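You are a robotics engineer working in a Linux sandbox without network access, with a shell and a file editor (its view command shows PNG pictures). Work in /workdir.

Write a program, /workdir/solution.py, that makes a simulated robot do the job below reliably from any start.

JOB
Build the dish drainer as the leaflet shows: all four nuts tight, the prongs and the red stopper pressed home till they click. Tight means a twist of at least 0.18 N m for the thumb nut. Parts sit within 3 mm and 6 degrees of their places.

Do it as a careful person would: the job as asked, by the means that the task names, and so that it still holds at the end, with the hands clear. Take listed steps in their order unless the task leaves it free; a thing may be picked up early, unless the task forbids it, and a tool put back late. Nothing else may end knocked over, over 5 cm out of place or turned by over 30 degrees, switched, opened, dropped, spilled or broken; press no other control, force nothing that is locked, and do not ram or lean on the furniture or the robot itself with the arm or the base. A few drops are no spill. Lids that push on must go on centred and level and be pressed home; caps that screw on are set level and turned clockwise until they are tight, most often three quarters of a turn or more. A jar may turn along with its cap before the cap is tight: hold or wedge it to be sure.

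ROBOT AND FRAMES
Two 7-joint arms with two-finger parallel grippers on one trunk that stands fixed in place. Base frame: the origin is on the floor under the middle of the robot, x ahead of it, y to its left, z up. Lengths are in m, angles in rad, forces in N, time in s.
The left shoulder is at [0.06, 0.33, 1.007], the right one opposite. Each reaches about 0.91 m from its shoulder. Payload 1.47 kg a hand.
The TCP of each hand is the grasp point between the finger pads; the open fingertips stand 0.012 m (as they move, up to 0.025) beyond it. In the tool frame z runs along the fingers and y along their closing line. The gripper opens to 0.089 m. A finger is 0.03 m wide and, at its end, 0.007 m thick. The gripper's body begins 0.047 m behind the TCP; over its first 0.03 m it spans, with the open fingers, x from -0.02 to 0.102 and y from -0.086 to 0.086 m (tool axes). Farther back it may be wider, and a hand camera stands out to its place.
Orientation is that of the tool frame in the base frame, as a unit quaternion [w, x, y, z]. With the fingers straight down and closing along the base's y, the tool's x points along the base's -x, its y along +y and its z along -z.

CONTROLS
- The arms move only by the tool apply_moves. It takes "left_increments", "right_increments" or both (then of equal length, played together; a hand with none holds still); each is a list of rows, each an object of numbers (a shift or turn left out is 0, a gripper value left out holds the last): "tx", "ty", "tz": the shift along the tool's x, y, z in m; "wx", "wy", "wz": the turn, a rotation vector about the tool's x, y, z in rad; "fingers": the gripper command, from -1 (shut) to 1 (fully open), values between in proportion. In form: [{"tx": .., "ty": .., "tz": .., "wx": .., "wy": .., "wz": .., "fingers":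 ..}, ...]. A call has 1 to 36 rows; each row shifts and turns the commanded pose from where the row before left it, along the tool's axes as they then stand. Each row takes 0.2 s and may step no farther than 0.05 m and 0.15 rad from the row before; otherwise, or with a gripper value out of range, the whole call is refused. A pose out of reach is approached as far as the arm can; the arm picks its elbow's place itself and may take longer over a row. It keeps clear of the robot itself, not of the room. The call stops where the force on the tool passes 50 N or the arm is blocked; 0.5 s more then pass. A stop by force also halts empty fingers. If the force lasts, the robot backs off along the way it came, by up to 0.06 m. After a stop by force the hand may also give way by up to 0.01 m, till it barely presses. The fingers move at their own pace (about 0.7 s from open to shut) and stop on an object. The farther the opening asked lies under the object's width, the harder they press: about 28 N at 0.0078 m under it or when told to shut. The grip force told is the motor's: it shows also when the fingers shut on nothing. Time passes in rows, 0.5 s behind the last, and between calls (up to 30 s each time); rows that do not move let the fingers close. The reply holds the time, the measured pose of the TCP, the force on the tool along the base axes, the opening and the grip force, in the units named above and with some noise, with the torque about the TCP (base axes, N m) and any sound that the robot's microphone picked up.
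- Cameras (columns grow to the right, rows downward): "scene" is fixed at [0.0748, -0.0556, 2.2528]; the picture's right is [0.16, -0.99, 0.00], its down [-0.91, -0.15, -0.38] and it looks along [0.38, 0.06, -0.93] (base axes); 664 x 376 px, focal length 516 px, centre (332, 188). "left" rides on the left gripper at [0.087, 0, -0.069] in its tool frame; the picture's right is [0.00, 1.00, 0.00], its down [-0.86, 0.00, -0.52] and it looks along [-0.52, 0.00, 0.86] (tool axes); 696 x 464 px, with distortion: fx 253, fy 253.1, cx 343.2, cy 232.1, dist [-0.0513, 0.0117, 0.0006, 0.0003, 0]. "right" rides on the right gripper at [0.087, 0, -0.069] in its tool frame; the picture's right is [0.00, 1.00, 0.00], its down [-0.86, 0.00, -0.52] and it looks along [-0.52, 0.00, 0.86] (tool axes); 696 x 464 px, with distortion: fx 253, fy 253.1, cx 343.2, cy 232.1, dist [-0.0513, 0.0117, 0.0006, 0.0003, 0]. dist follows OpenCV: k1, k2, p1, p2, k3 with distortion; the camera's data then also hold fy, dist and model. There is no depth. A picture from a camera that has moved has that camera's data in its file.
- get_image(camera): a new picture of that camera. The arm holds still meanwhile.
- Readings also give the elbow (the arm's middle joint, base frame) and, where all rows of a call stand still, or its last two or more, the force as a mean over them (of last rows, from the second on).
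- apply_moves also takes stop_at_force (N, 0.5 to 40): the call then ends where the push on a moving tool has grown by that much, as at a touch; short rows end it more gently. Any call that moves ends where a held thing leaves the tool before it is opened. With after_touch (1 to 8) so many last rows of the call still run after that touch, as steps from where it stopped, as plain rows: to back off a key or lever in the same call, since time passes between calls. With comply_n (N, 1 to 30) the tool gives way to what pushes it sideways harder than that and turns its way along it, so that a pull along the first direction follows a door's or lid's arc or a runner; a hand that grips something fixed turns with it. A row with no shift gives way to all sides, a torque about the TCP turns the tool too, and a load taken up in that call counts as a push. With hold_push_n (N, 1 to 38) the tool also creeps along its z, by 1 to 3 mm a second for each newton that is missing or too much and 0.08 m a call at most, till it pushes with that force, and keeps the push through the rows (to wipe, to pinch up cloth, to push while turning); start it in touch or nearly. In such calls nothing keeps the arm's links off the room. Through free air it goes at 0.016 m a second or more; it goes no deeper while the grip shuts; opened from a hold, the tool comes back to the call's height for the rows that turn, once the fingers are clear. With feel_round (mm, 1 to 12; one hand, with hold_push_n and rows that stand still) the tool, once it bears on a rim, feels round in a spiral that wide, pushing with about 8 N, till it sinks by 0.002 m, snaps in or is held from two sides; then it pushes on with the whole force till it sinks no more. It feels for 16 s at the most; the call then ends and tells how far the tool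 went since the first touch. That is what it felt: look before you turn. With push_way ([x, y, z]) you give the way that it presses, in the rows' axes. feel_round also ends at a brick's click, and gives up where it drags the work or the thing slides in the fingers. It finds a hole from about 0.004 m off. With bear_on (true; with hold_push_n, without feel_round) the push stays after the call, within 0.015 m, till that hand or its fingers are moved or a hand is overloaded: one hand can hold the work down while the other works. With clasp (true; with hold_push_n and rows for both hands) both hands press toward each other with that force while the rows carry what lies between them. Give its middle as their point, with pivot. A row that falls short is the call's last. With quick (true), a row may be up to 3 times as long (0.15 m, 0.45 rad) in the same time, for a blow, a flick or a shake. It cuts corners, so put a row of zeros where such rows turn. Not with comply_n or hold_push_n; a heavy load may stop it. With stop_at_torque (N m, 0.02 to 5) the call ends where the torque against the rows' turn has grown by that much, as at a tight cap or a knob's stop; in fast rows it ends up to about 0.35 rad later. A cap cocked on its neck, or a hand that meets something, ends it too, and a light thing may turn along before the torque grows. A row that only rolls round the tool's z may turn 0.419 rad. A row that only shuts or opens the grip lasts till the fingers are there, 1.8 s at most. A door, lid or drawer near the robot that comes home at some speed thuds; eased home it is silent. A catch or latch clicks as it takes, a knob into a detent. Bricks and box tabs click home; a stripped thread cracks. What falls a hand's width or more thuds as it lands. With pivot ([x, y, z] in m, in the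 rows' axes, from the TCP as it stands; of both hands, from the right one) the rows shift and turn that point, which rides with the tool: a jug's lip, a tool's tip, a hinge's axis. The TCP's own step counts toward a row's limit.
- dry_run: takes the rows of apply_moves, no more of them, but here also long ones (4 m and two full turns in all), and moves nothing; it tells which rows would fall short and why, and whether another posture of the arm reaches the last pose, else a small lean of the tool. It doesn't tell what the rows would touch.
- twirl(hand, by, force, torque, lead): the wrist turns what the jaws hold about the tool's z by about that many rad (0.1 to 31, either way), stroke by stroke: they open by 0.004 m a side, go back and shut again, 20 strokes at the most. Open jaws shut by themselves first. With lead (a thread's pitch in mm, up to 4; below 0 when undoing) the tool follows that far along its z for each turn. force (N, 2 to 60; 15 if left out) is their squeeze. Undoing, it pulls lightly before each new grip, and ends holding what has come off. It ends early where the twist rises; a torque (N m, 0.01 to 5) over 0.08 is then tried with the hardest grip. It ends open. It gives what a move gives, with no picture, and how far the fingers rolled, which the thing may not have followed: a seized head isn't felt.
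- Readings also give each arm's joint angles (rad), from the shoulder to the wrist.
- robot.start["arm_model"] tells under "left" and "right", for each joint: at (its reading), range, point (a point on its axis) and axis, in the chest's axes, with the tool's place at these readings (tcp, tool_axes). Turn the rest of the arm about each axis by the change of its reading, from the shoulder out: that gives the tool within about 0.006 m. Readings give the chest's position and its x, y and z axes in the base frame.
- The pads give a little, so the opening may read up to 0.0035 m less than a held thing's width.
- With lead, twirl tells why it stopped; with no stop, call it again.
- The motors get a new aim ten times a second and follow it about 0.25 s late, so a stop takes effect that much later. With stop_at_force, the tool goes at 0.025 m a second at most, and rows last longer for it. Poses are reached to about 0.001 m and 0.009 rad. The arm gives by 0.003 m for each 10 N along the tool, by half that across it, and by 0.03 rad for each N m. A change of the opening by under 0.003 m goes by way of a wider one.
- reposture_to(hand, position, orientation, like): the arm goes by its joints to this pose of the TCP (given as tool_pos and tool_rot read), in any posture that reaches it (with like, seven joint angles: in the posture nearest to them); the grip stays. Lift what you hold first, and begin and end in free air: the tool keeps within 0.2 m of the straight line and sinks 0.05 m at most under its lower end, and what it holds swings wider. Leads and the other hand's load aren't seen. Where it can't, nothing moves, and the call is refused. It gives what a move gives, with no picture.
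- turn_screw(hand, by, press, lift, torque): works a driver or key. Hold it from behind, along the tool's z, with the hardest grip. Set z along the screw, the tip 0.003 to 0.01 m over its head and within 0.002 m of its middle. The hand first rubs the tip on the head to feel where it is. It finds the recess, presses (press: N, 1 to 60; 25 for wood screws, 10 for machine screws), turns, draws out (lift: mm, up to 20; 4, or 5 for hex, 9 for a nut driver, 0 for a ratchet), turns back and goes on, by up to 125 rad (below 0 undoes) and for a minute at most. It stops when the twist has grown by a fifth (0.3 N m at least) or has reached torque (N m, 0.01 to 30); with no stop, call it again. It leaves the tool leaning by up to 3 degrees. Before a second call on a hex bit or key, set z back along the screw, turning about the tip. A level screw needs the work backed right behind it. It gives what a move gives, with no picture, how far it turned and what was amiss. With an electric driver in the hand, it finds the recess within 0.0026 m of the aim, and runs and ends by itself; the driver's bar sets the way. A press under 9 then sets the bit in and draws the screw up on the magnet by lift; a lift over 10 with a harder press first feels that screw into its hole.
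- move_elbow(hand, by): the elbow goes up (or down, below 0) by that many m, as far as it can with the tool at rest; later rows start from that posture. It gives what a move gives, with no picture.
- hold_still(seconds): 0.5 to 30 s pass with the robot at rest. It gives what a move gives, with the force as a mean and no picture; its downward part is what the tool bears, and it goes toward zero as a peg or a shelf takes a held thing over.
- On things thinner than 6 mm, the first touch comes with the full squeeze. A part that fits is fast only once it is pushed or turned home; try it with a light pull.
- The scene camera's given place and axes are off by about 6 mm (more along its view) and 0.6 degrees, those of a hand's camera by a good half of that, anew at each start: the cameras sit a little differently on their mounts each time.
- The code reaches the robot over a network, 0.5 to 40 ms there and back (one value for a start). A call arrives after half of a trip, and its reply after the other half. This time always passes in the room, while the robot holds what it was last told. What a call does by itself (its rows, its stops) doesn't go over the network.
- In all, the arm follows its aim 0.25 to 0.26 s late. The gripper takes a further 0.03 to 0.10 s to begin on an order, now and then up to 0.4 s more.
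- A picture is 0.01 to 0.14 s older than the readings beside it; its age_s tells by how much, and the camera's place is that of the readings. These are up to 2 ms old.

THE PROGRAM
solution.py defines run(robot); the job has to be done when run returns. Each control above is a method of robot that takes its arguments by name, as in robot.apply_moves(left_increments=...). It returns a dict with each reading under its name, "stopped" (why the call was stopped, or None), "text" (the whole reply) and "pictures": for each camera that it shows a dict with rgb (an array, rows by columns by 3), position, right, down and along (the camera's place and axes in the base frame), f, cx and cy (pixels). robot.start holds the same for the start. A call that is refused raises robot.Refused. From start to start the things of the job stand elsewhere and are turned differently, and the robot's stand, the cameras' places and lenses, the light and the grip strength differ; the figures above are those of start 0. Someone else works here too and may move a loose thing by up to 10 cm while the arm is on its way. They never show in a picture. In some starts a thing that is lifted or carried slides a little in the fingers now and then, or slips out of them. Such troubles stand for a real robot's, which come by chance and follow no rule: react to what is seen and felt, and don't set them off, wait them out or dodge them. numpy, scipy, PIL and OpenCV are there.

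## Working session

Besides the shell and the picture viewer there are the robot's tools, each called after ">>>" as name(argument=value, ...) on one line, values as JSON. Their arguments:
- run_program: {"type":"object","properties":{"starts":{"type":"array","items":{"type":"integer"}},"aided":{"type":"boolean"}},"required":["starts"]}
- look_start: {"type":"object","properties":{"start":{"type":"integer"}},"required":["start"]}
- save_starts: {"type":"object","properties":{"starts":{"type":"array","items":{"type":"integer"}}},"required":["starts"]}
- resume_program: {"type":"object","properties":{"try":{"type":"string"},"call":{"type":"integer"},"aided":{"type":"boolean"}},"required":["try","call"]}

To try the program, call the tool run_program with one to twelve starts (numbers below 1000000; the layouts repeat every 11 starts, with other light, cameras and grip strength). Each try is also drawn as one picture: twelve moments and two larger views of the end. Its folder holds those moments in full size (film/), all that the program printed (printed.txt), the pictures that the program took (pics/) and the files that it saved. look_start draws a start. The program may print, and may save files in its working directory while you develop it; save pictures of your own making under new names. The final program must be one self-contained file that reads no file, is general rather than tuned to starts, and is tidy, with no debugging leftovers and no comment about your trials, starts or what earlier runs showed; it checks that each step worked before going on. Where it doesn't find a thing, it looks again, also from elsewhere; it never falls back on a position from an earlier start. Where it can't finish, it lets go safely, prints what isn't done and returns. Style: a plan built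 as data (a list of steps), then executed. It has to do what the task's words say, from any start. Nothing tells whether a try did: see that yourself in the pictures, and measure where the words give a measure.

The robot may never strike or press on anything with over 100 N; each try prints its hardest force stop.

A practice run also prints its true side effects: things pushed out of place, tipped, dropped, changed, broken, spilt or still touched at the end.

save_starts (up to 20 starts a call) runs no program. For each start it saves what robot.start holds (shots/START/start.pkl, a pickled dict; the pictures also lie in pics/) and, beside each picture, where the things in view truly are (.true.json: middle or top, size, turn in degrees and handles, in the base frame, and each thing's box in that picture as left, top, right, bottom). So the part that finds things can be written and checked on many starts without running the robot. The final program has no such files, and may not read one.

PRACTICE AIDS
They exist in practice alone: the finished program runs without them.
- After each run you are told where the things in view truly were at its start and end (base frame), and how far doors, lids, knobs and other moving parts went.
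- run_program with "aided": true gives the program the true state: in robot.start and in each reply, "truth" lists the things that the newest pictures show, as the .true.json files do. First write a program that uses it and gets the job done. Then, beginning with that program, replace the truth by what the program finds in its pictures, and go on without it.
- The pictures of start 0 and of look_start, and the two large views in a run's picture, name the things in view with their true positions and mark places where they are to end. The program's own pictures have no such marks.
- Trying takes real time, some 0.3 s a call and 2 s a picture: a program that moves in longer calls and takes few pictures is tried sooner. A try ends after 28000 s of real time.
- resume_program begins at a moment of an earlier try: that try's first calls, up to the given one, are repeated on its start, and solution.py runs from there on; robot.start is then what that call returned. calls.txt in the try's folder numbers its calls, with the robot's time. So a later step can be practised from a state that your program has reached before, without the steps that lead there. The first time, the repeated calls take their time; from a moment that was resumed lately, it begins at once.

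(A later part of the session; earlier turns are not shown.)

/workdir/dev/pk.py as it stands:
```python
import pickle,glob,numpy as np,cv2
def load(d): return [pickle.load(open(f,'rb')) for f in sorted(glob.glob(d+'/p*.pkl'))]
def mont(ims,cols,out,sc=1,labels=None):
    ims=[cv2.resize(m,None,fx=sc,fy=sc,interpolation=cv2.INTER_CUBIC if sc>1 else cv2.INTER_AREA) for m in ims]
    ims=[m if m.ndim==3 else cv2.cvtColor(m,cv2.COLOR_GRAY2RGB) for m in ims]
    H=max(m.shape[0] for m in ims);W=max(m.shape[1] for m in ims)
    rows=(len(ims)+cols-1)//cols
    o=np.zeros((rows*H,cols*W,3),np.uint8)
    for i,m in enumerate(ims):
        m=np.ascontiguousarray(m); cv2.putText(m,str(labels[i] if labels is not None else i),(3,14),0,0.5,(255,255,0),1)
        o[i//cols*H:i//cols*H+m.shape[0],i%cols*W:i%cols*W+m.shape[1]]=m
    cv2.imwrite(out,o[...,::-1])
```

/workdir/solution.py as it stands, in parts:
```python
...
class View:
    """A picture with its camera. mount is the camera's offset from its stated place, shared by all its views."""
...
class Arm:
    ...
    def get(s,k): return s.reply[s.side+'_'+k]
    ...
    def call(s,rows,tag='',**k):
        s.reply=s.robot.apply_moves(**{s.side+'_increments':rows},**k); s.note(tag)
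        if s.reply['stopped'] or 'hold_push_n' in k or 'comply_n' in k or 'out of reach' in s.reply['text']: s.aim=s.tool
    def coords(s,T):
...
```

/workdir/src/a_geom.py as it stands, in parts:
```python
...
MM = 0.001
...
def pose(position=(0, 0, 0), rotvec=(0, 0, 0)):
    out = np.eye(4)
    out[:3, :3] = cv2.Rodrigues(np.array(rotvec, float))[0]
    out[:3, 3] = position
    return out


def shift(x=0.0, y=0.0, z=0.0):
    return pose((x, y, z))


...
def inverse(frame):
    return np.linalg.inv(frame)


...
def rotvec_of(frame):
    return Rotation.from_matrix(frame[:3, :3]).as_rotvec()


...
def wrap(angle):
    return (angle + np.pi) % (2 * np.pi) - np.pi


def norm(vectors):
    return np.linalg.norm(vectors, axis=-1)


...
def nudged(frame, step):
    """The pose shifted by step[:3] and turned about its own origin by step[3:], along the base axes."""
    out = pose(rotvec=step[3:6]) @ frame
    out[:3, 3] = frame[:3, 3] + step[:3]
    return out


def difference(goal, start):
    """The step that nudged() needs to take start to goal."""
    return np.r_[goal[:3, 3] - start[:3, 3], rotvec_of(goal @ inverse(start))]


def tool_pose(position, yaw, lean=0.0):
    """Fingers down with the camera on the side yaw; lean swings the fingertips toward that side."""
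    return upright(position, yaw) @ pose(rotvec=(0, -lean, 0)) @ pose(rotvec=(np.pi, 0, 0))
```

View /workdir/tmp/m.png

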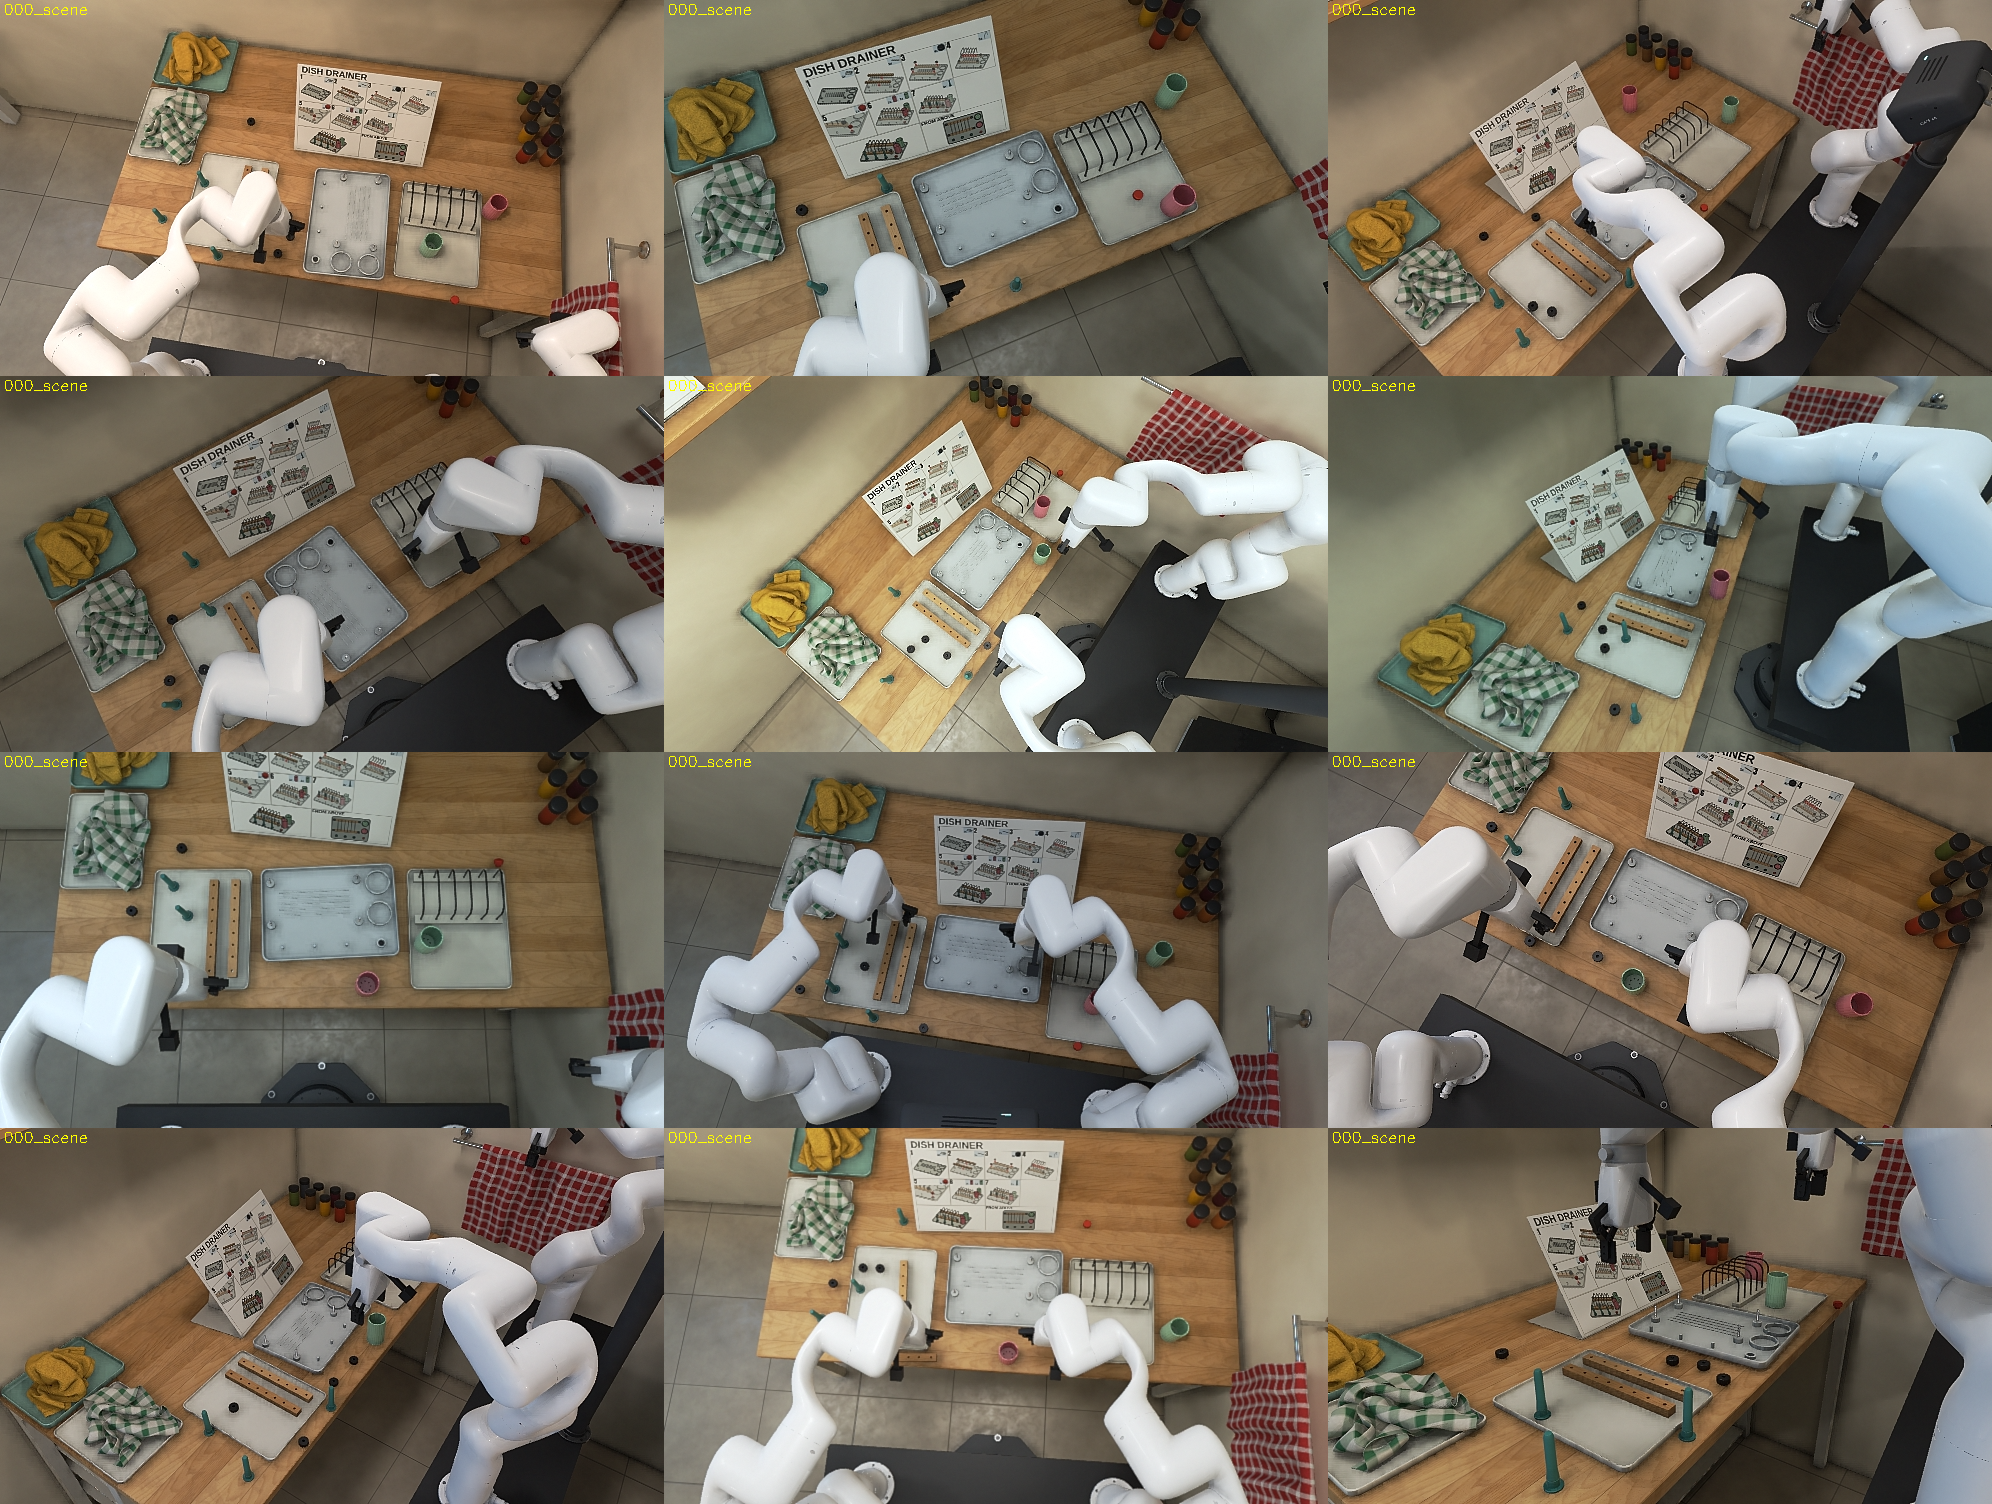

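```bash
cd /workdir && cat > dev/lay.py <<'E'
import json,glob,pickle,numpy as np
def things(st):
    out=[]
    for s in (st,st+11):
        for f in glob.glob(f'/workdir/shots/{s}/pics/*.true.json'):
            for t in json.load(open(f))['things']:
                if 'centre' in t and not any(o['name']==t['name'] and np.linalg.norm(np.subtract(o['centre'],t['centre']))<0.012 for o in out): out.append(t)
    return out
if __name__=='__main__':
  for st in range(11):
    T=things(st); S=pickle.load(open(f'/workdir/shots/{st}/start.pkl','rb'))
    d={}
    for t in T: d.setdefault(t['name'],[]).append(tuple(int(round(c*1000)) for c in t['centre'][:2]))
    d['plate hoop']=[d['plate hoop'][0],d['plate hoop'][-1]]
    print(st,' '.join(k.split()[-1]+':'+','.join('(%d,%d)'%p for p in v) for k,v in d.items()),'L',np.round(S['left_tool_pos'],2),'R',np.round(S['right_tool_pos'],2))
E
python dev/lay.py; python - <<'E'
import pickle
S=pickle.load(open('/workdir/shots/0/start.pkl','rb'))
print(S['arm_model']['left'])
print([k for k in S])
E
ls runs/006_start7/pics | grep png | tr '\n' ' '
```

```text
0 base:(584,-36) rail:(595,250),(595,305) hoop:(670,-217),(670,-406) cup:(538,-287),(690,-469) nut:(575,150),(884,334),(513,131),(453,158) prong:(507,532) L [0.44 0.15 1.03] R [ 0.27 -0.53  1.  ]
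1 base:(699,-97) rail:(645,150),(645,205) hoop:(720,-316),(720,-506) cup:(783,-604),(522,-481) nut:(521,283),(834,335),(574,268),(504,397) prong:(486,-65) L [0.47 0.13 1.04] R [ 0.25 -0.56  1.08]
2 base:(535,57) rail:(545,300),(545,355) hoop:(620,-166),(620,-356) cup:(544,-461),(854,-268) nut:(467,468),(738,289),(804,437),(518,491) prong:(369,266) L [0.42 0.28 1.04] R [ 0.3  -0.5   1.18]
3 base:(484,-2) rail:(495,200),(495,255) hoop:(590,-260),(581,-450) cup:(475,-344),(548,-562) nut:(525,473),(663,397),(367,312),(501,385) prong:(628,300) L [0.36 0.15 1.09] R [ 0.42 -0.2   1.02]
4 base:(682,20) rail:(645,250),(645,305) hoop:(720,-217),(720,-407) cup:(504,-112),(612,-270) nut:(673,433),(469,266),(560,375),(655,378) prong:(462,383) L [0.4  0.23 1.08] R [ 0.45 -0.13  1.  ]
5 base:(562,59) rail:(545,300),(545,355) hoop:(620,-166),(620,-356) cup:(589,-459),(388,136) nut:(527,591),(769,349),(629,454),(664,403) prong:(474,586) L [0.42 0.2  1.05] R [ 0.44 -0.13  1.05]
6 base:(635,-38) rail:(595,200),(595,255) hoop:(670,-266),(670,-456) cup:(554,-279),(447,-128) nut:(640,463),(478,337),(808,345),(491,388) prong:(628,321) L [0.41 0.21 1.09] R [ 0.27 -0.53  1.04]
7 base:(448,62) rail:(395,300),(395,355) hoop:(470,-166),(470,-356) cup:(529,-443),(352,-269) nut:(363,413),(675,434),(210,205),(265,582) prong:(219,353) L [0.43 0.31 1.  ] R [ 0.39 -0.06  1.09]
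8 base:(593,51) rail:(545,300),(545,355) hoop:(620,-166),(620,-356) cup:(398,49),(584,-438) nut:(375,330),(504,445),(417,161),(596,576) prong:(569,485) L [0.39 0.25 1.09] R [ 0.45 -0.09  1.  ]
9 base:(678,55) rail:(645,300),(645,355) hoop:(724,-181),(722,-371) cup:(491,-4),(605,-222) nut:(497,114),(501,215),(459,421),(675,438) prong:(517,569) L [0.41 0.22 1.08] R [ 0.28 -0.53  1.18]
10 base:(647,1) rail:(583,298),(415,308) hoop:(670,-217),(670,-407) cup:(538,-488),(442,-21) nut:(679,376),(471,245),(626,511),(678,427) prong:(840,324) L [0.41 0.21 1.08] R [ 0.45 -0.13  1.  ]
{'at': [0.70127, -0.19652, -0.22689, 2.06438, -0.0459, 1.2692, -2.64889], 'range': [[-3.05433, 3.05433], [-2.02458, 2.05949], [-3.05433, 3.05433], [-0.05236, 3.15905], [-3.05433, 3.05433], [-1.65806, 3.10669], [-3.05433, 3.05433]], 'point': [[0.06, 0.33, 0.0], [0.06, 0.33, 0.0], [0.0163, 0.3669, 0.2874], [0.0623, 0.3436, 0.2973], [0.3724, 0.1812, 0.2695], [0.3724, 0.1812, 0.2695], [0.4394, 0.1453, 0.1725]], 'axis': [[0.0, 0.0, -1.0], [0.6452, 0.764, 0.0], [0.1491, -0.126, -0.9808], [0.4602, 0.8868, -0.0439], [-0.8414, 0.4514, 0.2971], [0.4727, 0.8812, 0.0], [0.0, 0.0, 1.0]], 'slides': [False, False, False, False, False, False, False], 'tcp': [0.4394, 0.1453, 0.0227], 'tool_axes': [[-1.0, -0.0003, 0.0], [-0.0003, 1.0, 0.0], [0.0, 0.0, -1.0]]}
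['stopped', 'text', 'time', 'left_tool_pos', 'left_tool_rot', 'left_force', 'left_wrist_torque', 'left_width', 'left_finger_force', 'left_joint angles', 'left_elbow', 'right_tool_pos', 'right_tool_rot', 'right_force', 'right_wrist_torque', 'right_width', 'right_finger_force', 'right_joint angles', 'right_elbow', 'chest position', 'chest axes', 'pictures', 'arm_model']
000_left.png 000_right.png 000_scene.png 005_left.png 010_left.png 013_left.png 019_left.png 021_left.png 025_left.png 028_left.png 034_left.png 036_left.png 042_left.png 044_left.png 050_left.png 053_left.png 056_left.png 059_left.png 062_left.png 
```

```bash
cd /workdir/dev && python - <<'E'
from pk import *
ps=load('../runs/005_start18')
mont([ps[i]['rgb'] for i in (0,3,8,16,20,25)],3,'../tmp/m.png',0.85)
for i in (0,3,8,16,20,25): print(ps[i]['position'],ps[i]['along'])
E
```

```text
[0.2907 0.261  1.028 ] [ 0.5201  0.0014 -0.8541]
[ 0.46   -0.0756  0.9672] [-0.0009  0.5151 -0.8571]
[0.4679 0.0587 0.9632] [-3.910e-02 -2.000e-04 -9.993e-01]
[ 0.3136 -0.1607  1.0357] [ 5.175e-01  3.000e-04 -8.557e-01]
[ 0.4695 -0.0912  0.9383] [-0.0016 -0.8117 -0.5841]
[ 0.6916 -0.2587  0.9398] [-0.8088 -0.0033 -0.5881]
```

View /workdir/tmp/m.png

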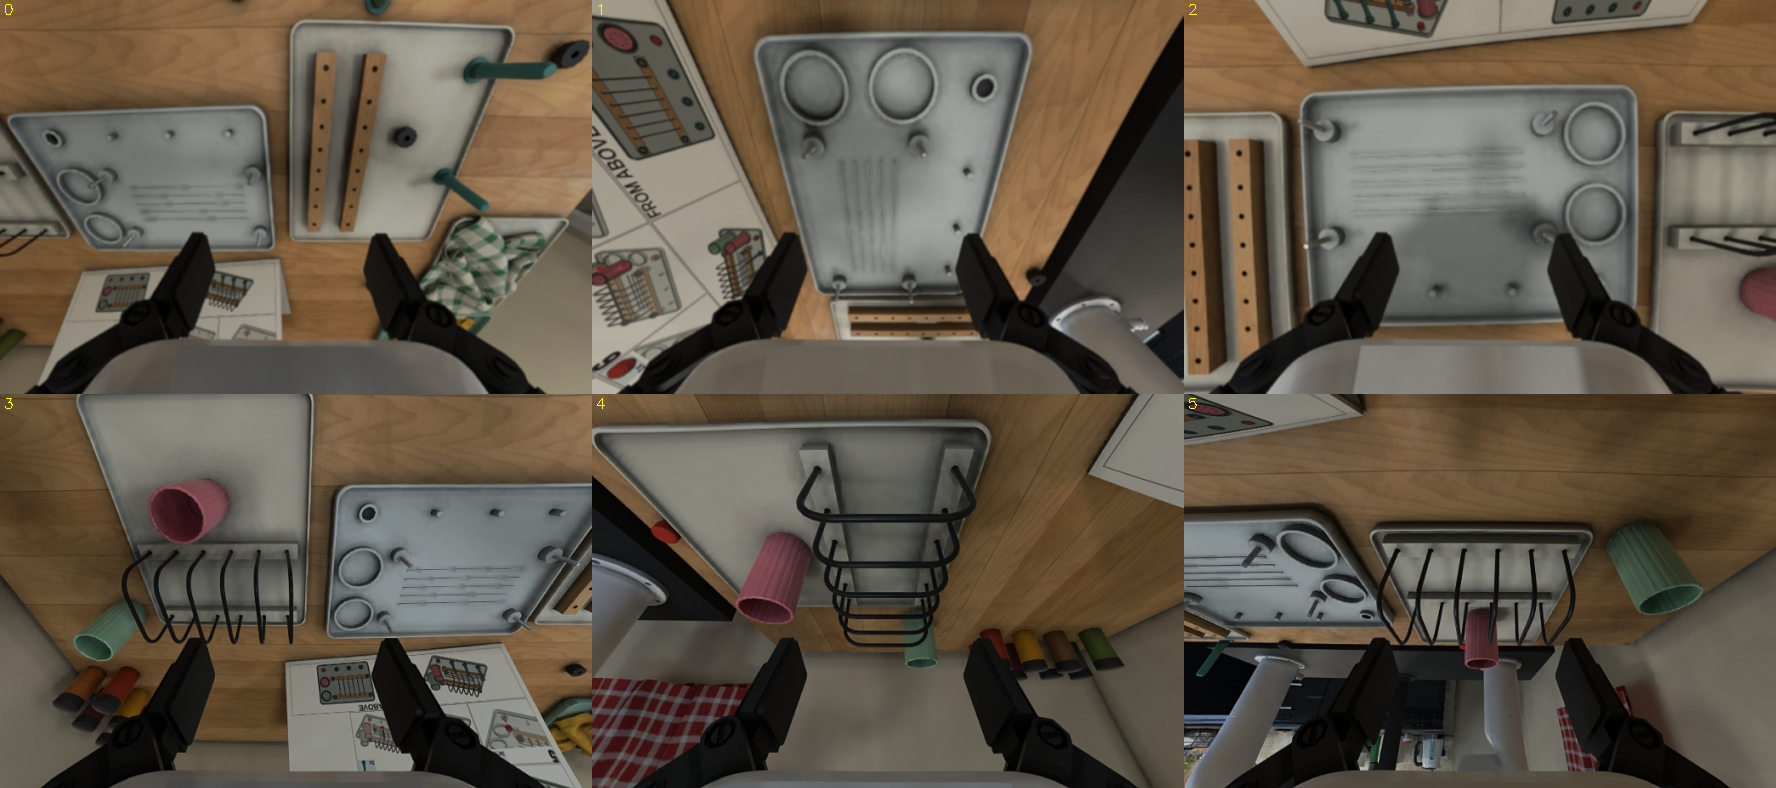

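```bash
cd /workdir && cat > src/f_arm.py <<'E'
# ---------------------------------------------------------------------------- arms

WRIST_BEHIND, WRIST_ASIDE = 0.247, 0.076
WRIST_NEAREST, WRIST_FARTHEST = 0.19, 0.638
ROLL_LIMIT = 2.5


class Trouble(Exception):
    """A step went wrong in a way that a fresh attempt may mend."""


class Arm:
    """One arm with its gripper and camera. aim is the commanded pose, tool the measured one."""

    def __init__(self, robot, side):
        self.robot, self.side, self.reply = robot, side, robot.start
        self.sign = 1 if side == "left" else -1
        self.shoulder = np.add(robot.start["chest position"], robot.start["arm_model"][side]["point"][0])
        self.rest = tool_pose([0.33, 0.40 * self.sign, TABLE + 0.33], -0.6 * self.sign)
        self.aim = self.tool
        self.camera = Camera()
        self.sounds = ""

    def read(self, name):
        return np.array(self.reply[f"{self.side}_{name}"])

    @property
    def tool(self):
        return pose(self.read("tool_pos"), Rotation.from_quat(np.roll(self.read("tool_rot"), -1)).as_rotvec())

    @property
    def opening(self):
        return float(self.read("width"))

    def look(self):
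        return View(self.robot.get_image(camera=self.side)["pictures"][self.side], self.camera, self.opening)

    def bearing(self, tool):
        """The direction from the shoulder to the wrist."""
        x, y, _ = tool[:3, 3] - WRIST_BEHIND * tool[:3, 2] - self.shoulder
        return np.arctan2(y, x)

    def stretch(self, tool):
        """The distance from the shoulder to the wrist's middle joint."""
        line = tool[:3, 3] - WRIST_BEHIND * tool[:3, 2] - self.shoulder
        along = line @ tool[:3, 2]
        return np.hypot(along, norm(line - along * tool[:3, 2]) - WRIST_ASIDE)

    def roll(self, tool):
        """About how far the last joint stands from its middle."""
        x, y, _ = (tool[:3, 3] - self.shoulder) @ tool[:3, :3]
        return np.arctan2(y, x)

    def reaches(self, tool):
        return WRIST_NEAREST < self.stretch(tool) < WRIST_FARTHEST and abs(self.roll(tool)) < ROLL_LIMIT

    def between(self, start, goal, step=0.045):
        """Poses a row apart that lead to goal without winding up the wrist or passing close by the shoulder."""
        ends = []
        for tool in (start, goal):
            yaw, pitch, bank = Rotation.from_matrix(tool[:3, :3] * [1, -1, -1]).as_euler("ZYX")
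            bearing = self.bearing(tool)
            ends.append(np.r_[tool[:3, 3] - self.shoulder, bearing + wrap(yaw - bearing), pitch, bank])
        change = ends[1] - ends[0]
        count = int(max(norm(change[:3]) / step, np.abs(change[3:]).sum() / 0.14)) + 1
        nearest = min(norm(ends[0][:2]), norm(ends[1][:2]), 0.28)
        poses = []
        for state in np.linspace(*ends, count + 1)[1:]:
            state[0] = max(state[0], np.sqrt(max(nearest ** 2 - state[1] ** 2, 0)))
            poses.append(tool_pose(state[:3] + self.shoulder, state[3], -state[4]) @ pose(rotvec=(state[5], 0, 0)))
        longest = norm(np.diff([tool[:3, 3] for tool in [start] + poses], axis=0)).max()
        return poses if longest < 0.049 else self.between(start, goal, 0.8 * step)

    def send(self, rows, **options):
        """Plays rows and tells whether they were stopped."""
        self.reply = self.robot.apply_moves(**{f"{self.side}_increments": rows}, **options)
        self.sounds += str(self.reply.get("heard", ""))
        if self.reply["stopped"] or "hold_push_n" in options or "out of reach" in self.reply["text"]:
            self.aim = self.tool
        return bool(self.reply["stopped"])

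    def follow(self, poses, opening=None, **options):
        for first in range(0, len(poses), 36):
            rows = []
            for goal in poses[first:first + 36]:
                change, self.aim = inverse(self.aim) @ goal, goal
                values = np.r_[change[:3, 3], rotvec_of(change)].round(7).tolist()
                rows.append(dict(zip(("tx", "ty", "tz", "wx", "wy", "wz"), values)))
            if opening is not None:
                rows[0].update(fingers_row(opening))
            if self.send(rows, **options) or "out of reach" in self.reply["text"]:
                return True
        return False

    def go(self, *goals, opening=None, step=0.045):
        """Moves through free air."""
        poses = [self.aim]
        for goal in goals:
            poses += self.between(poses[-1], goal, step)
        if self.follow(poses[1:] + poses[-1:], opening) and norm(difference(goals[-1], self.tool)[:3]) > 4 * MM:
            raise Trouble(f"the {self.side} arm fell short: {self.reply['stopped'] or 'out of reach'}")

    def settle(self, goal, heights=(5 * MM, 2.5 * MM, 0.0)):
        """Comes down on goal in small steps, each of which takes out most of the remaining error."""
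        for height in heights:
            error = difference(shift(z=height) @ goal, self.tool) * [0.8, 0.8, 1, 0.8, 0.8, 0.8]
            self.follow(self.between(self.aim, nudged(self.aim, error)))

    def feel(self, goal, force, step=2 * MM):
        """Moves slowly toward goal and tells whether something pushed back on the way."""
        return self.follow(self.between(self.aim, goal, step), stop_at_force=force)

    def grip(self, opening):
        self.send([fingers_row(opening)])

    def untwist(self):
        """Brings the elbow back into the plane of the arm if it has wandered far from there."""
        joints, tool = self.read("joint angles"), self.tool
        if max(abs(joints[2]), abs(joints[4])) < 1.5 and abs(joints[6]) < 2.95:
            return
        like = [-self.sign * self.bearing(tool), 0.0, 0.0, 1.8, 0.0, 1.3, self.sign * self.roll(tool)]
        try:
            self.reply = self.robot.reposture_to(hand=self.side, position=self.read("tool_pos").tolist(),
                                                 orientation=self.read("tool_rot").tolist(),
                                                 like=[float(angle) for angle in like])
        except self.robot.Refused:
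            return
        self.aim = self.tool


def fingers_row(opening):
    return {"fingers": float(np.clip(2 * opening / FULLY_OPEN - 1, -1, 1))}


E
cat > dev/harness.py <<'E'

# ---- dev harness
import time as _time, traceback as _tb, pickle as _pk
np.set_printoptions(precision=1,suppress=True,linewidth=220)
_LOG=open('log.txt','w'); _T0=_time.time()
def log(*a): print(*a,file=_LOG,flush=True)
class _Spy:
    def __init__(s,r): s.r=r; s.start=r.start; s.Refused=r.Refused; s.n=0; s.truth=r.start.get('truth')
    def __getattr__(s,name):
        f=getattr(s.r,name)
        def g(**k):
            try: r=f(**k)
            except s.r.Refused as e:
                log('   REFUSED',name,e); raise
            s.n+=1
            if r.get('truth'): s.truth=r['truth']
            if name=='get_image': log('   #%d pic'%s.n,k['camera']); r['pictures'][k['camera']]['n']=s.n; return r
            if name=='dry_run': return r
            side=k.get('hand') or ('left' if 'left_increments' in k else 'right')
            ex={a:v for a,v in r.items() if not a.startswith(('left_','right_','chest','stop')) and a not in('text','time','truth','pictures') and 'allow' not in a}
            o={a:v for a,v in k.items() if 'incre' not in a and a!='hand'}
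            log('   #%d'%s.n,side[0],name[:5],len(k.get(side+'_increments',())),'t',r['time'],np.array(r[side+'_tool_pos'])*1000,'F',r[side+'_force'],'Tz',r[side+'_wrist_torque'][2],'w %.1f'%(r[side+'_width']*1000),r[side+'_finger_force'],'j',np.array(r[side+'_joint angles'])[[0,2,4,6]],o or '',('STOP '+r['stopped'][:110]) if r['stopped'] else '',ex or '')
            return r
        return g
_run=run
def run(robot):
    global SPY
    SPY=_Spy(robot)
    try: _run(SPY)
    except Exception: log(_tb.format_exc()); print('CRASH',_tb.format_exc()[-300:])
    log('real',_time.time()-_T0)
E
cat > dev/e7.py <<'E'
TABLE=0.74; FULLY_OPEN=0.0887
class Camera: pass
def run(robot):
    arms=[Arm(robot,s) for s in ('left','right')]
    b=[t for t in robot.start['truth'] if t['name']=='drainer base'][0]['centre']
    for a in arms: a.go(shift(z=max(0,1.07-a.aim[2,3]))@a.aim,a.rest)
    for a in arms:
        s=a.sign
        for x,y,h,yaw,lean in [(0.42,0.36,.33,0,0.1),(0.52,0.36,.33,1.5,0.45),(0.64,0.33,.33,0,0.5),(0.55,0.22,.33,-1.5,0.2)]:
            a.go(tool_pose([x,y*s,TABLE+h],yaw*s,lean)); robot.get_image(camera=a.side)
        for x,y,h,yaw,lean in [(-0.04,0.2,.2,-1.7,-0.1),(-0.06,0.2,.19,-0.2,0.0),(-0.08,0.12,.17,0,0.6),(-0.04,0.14,.19,1.5,-0.1)]:
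            a.go(tool_pose([b[0]+x,b[1]+y*s,TABLE+h],yaw*s,lean)); robot.get_image(camera=a.side)
        a.go(a.rest)
E
cat src/a_geom.py src/f_arm.py dev/e7.py dev/harness.py > solution.py; grep -E "^(tight|TQ|turn)" runs/008_start40/log.txt | tail -24 | cut -c1-60,100-260 | cut -c1-170
```

```text
turn 80.6 138 [416.8 208.4 812.8] e [  -0.4    1.    -0.6   [0.0, -0.12, -0.03] w 0.0267 27.6  
TQ ([(19.0, 0.787)], np.float64(-124.6))
turn 87.4 149 [416.7 207.9 812.7] e [  -0.5    0.5   -0.7   [-0.01, -0.03, 0.02] w 0.0267 27.6  
TQ ([(139.0, 0.786)], np.float64(-124.3))
turn 94.0 162 [416.9 208.1 812.6] e [  -0.3    0.7   -0.8    [0.03, -0.13, 0.0] w 0.025 27.7  
TQ ([(-102.0, 0.785)], np.float64(-124.3))
turn 100.8 174 [417.2 208.4 813. ] e [   0.     1.    -0.4  ] [0.05, -0.15, -0.02] w 0.0268 27.8  
TQ ([(18.0, 0.785)], np.float64(-124.3))
turn 107.5 186 [417.4 208.5 813.2] e [   0.2    1.1   -0.2   [0.05, 0.04, 0.13] w 0.0268 28.2  
TQ ([(138.0, 0.784)], np.float64(-124.2))
turn 112.4 193 [417.2 207.4 812.9] e [   0.     0.    -0.5  ] [-0.12, -0.01, -0.15] w 0.0245 27.9 stopped in row 3 (left hand): the torque grew by the amount asked; the c
TQ ([(122.0, 0.784)], np.float64(99.7))
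TQ [0.0, -0.02, 0.06, 0.12, 0.06] ([(122.0, 0.784)], np.floa
TQ ['stopped', 'text', 'time', 'left_tool_pos', 'left_tool_rleft_wrist_torque', 'left_width', 'left_finger_force', 'left_joint angles', 'left_elbow', 'right_tool_pos', 'r
tight 120.6 208 [417.8 207.4 812.9] e [  0.6   0.    0.    603, 0.0, -0.08] w 0.0267 28.3 stopped in row 2 (left hand): the torque grew by the amount asked; the comm 
TQ [-0.08, -0.04, -0.02] ([(121.0, 0.784)], np.float64(129.9
tight 130.7 224 [417.7 207.5 812.9] e [ -0.1   0.1   0.    305, 0.06, -0.05] w 0.0246 27.5 stopped in row 12 (left hand): the torque grew by the amount asked; the com 
TQ [-0.02, 0.06, -0.06] ([(121.0, 0.784)], np.float64(142.8)
tight 136.9 235 [417.6 207.9 812.9] e [ -0.1   0.4   0.    402, -0.01, -0.11] w 0.0269 27.4 stopped in row 2 (left hand): the torque grew by the amount asked; the comm 
TQ [-0.12, -0.04, 0.01] ([(120.0, 0.784)], np.float64(172.4)
tight 146.4 254 [417.6 207.9 813.3] e [  0.    0.    0.4   29, 0.04, -0.14] w 0.0252 27.8 stopped in row 15 (left hand): the torque grew by the amount asked; the com 
TQ [0.03, -0.13, 0.1] ([(114.0, 0.784)], np.float64(-179.0))
tight 157.3 276 [417.9 207.8 813.5] e [  0.3  -0.1   0.2   1.14, 0.09, 0.44] w 0.0251 28.0  
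TQ [0.31, 0.09, 0.1] ([(111.0, 0.784)], np.float64(176.8))
```

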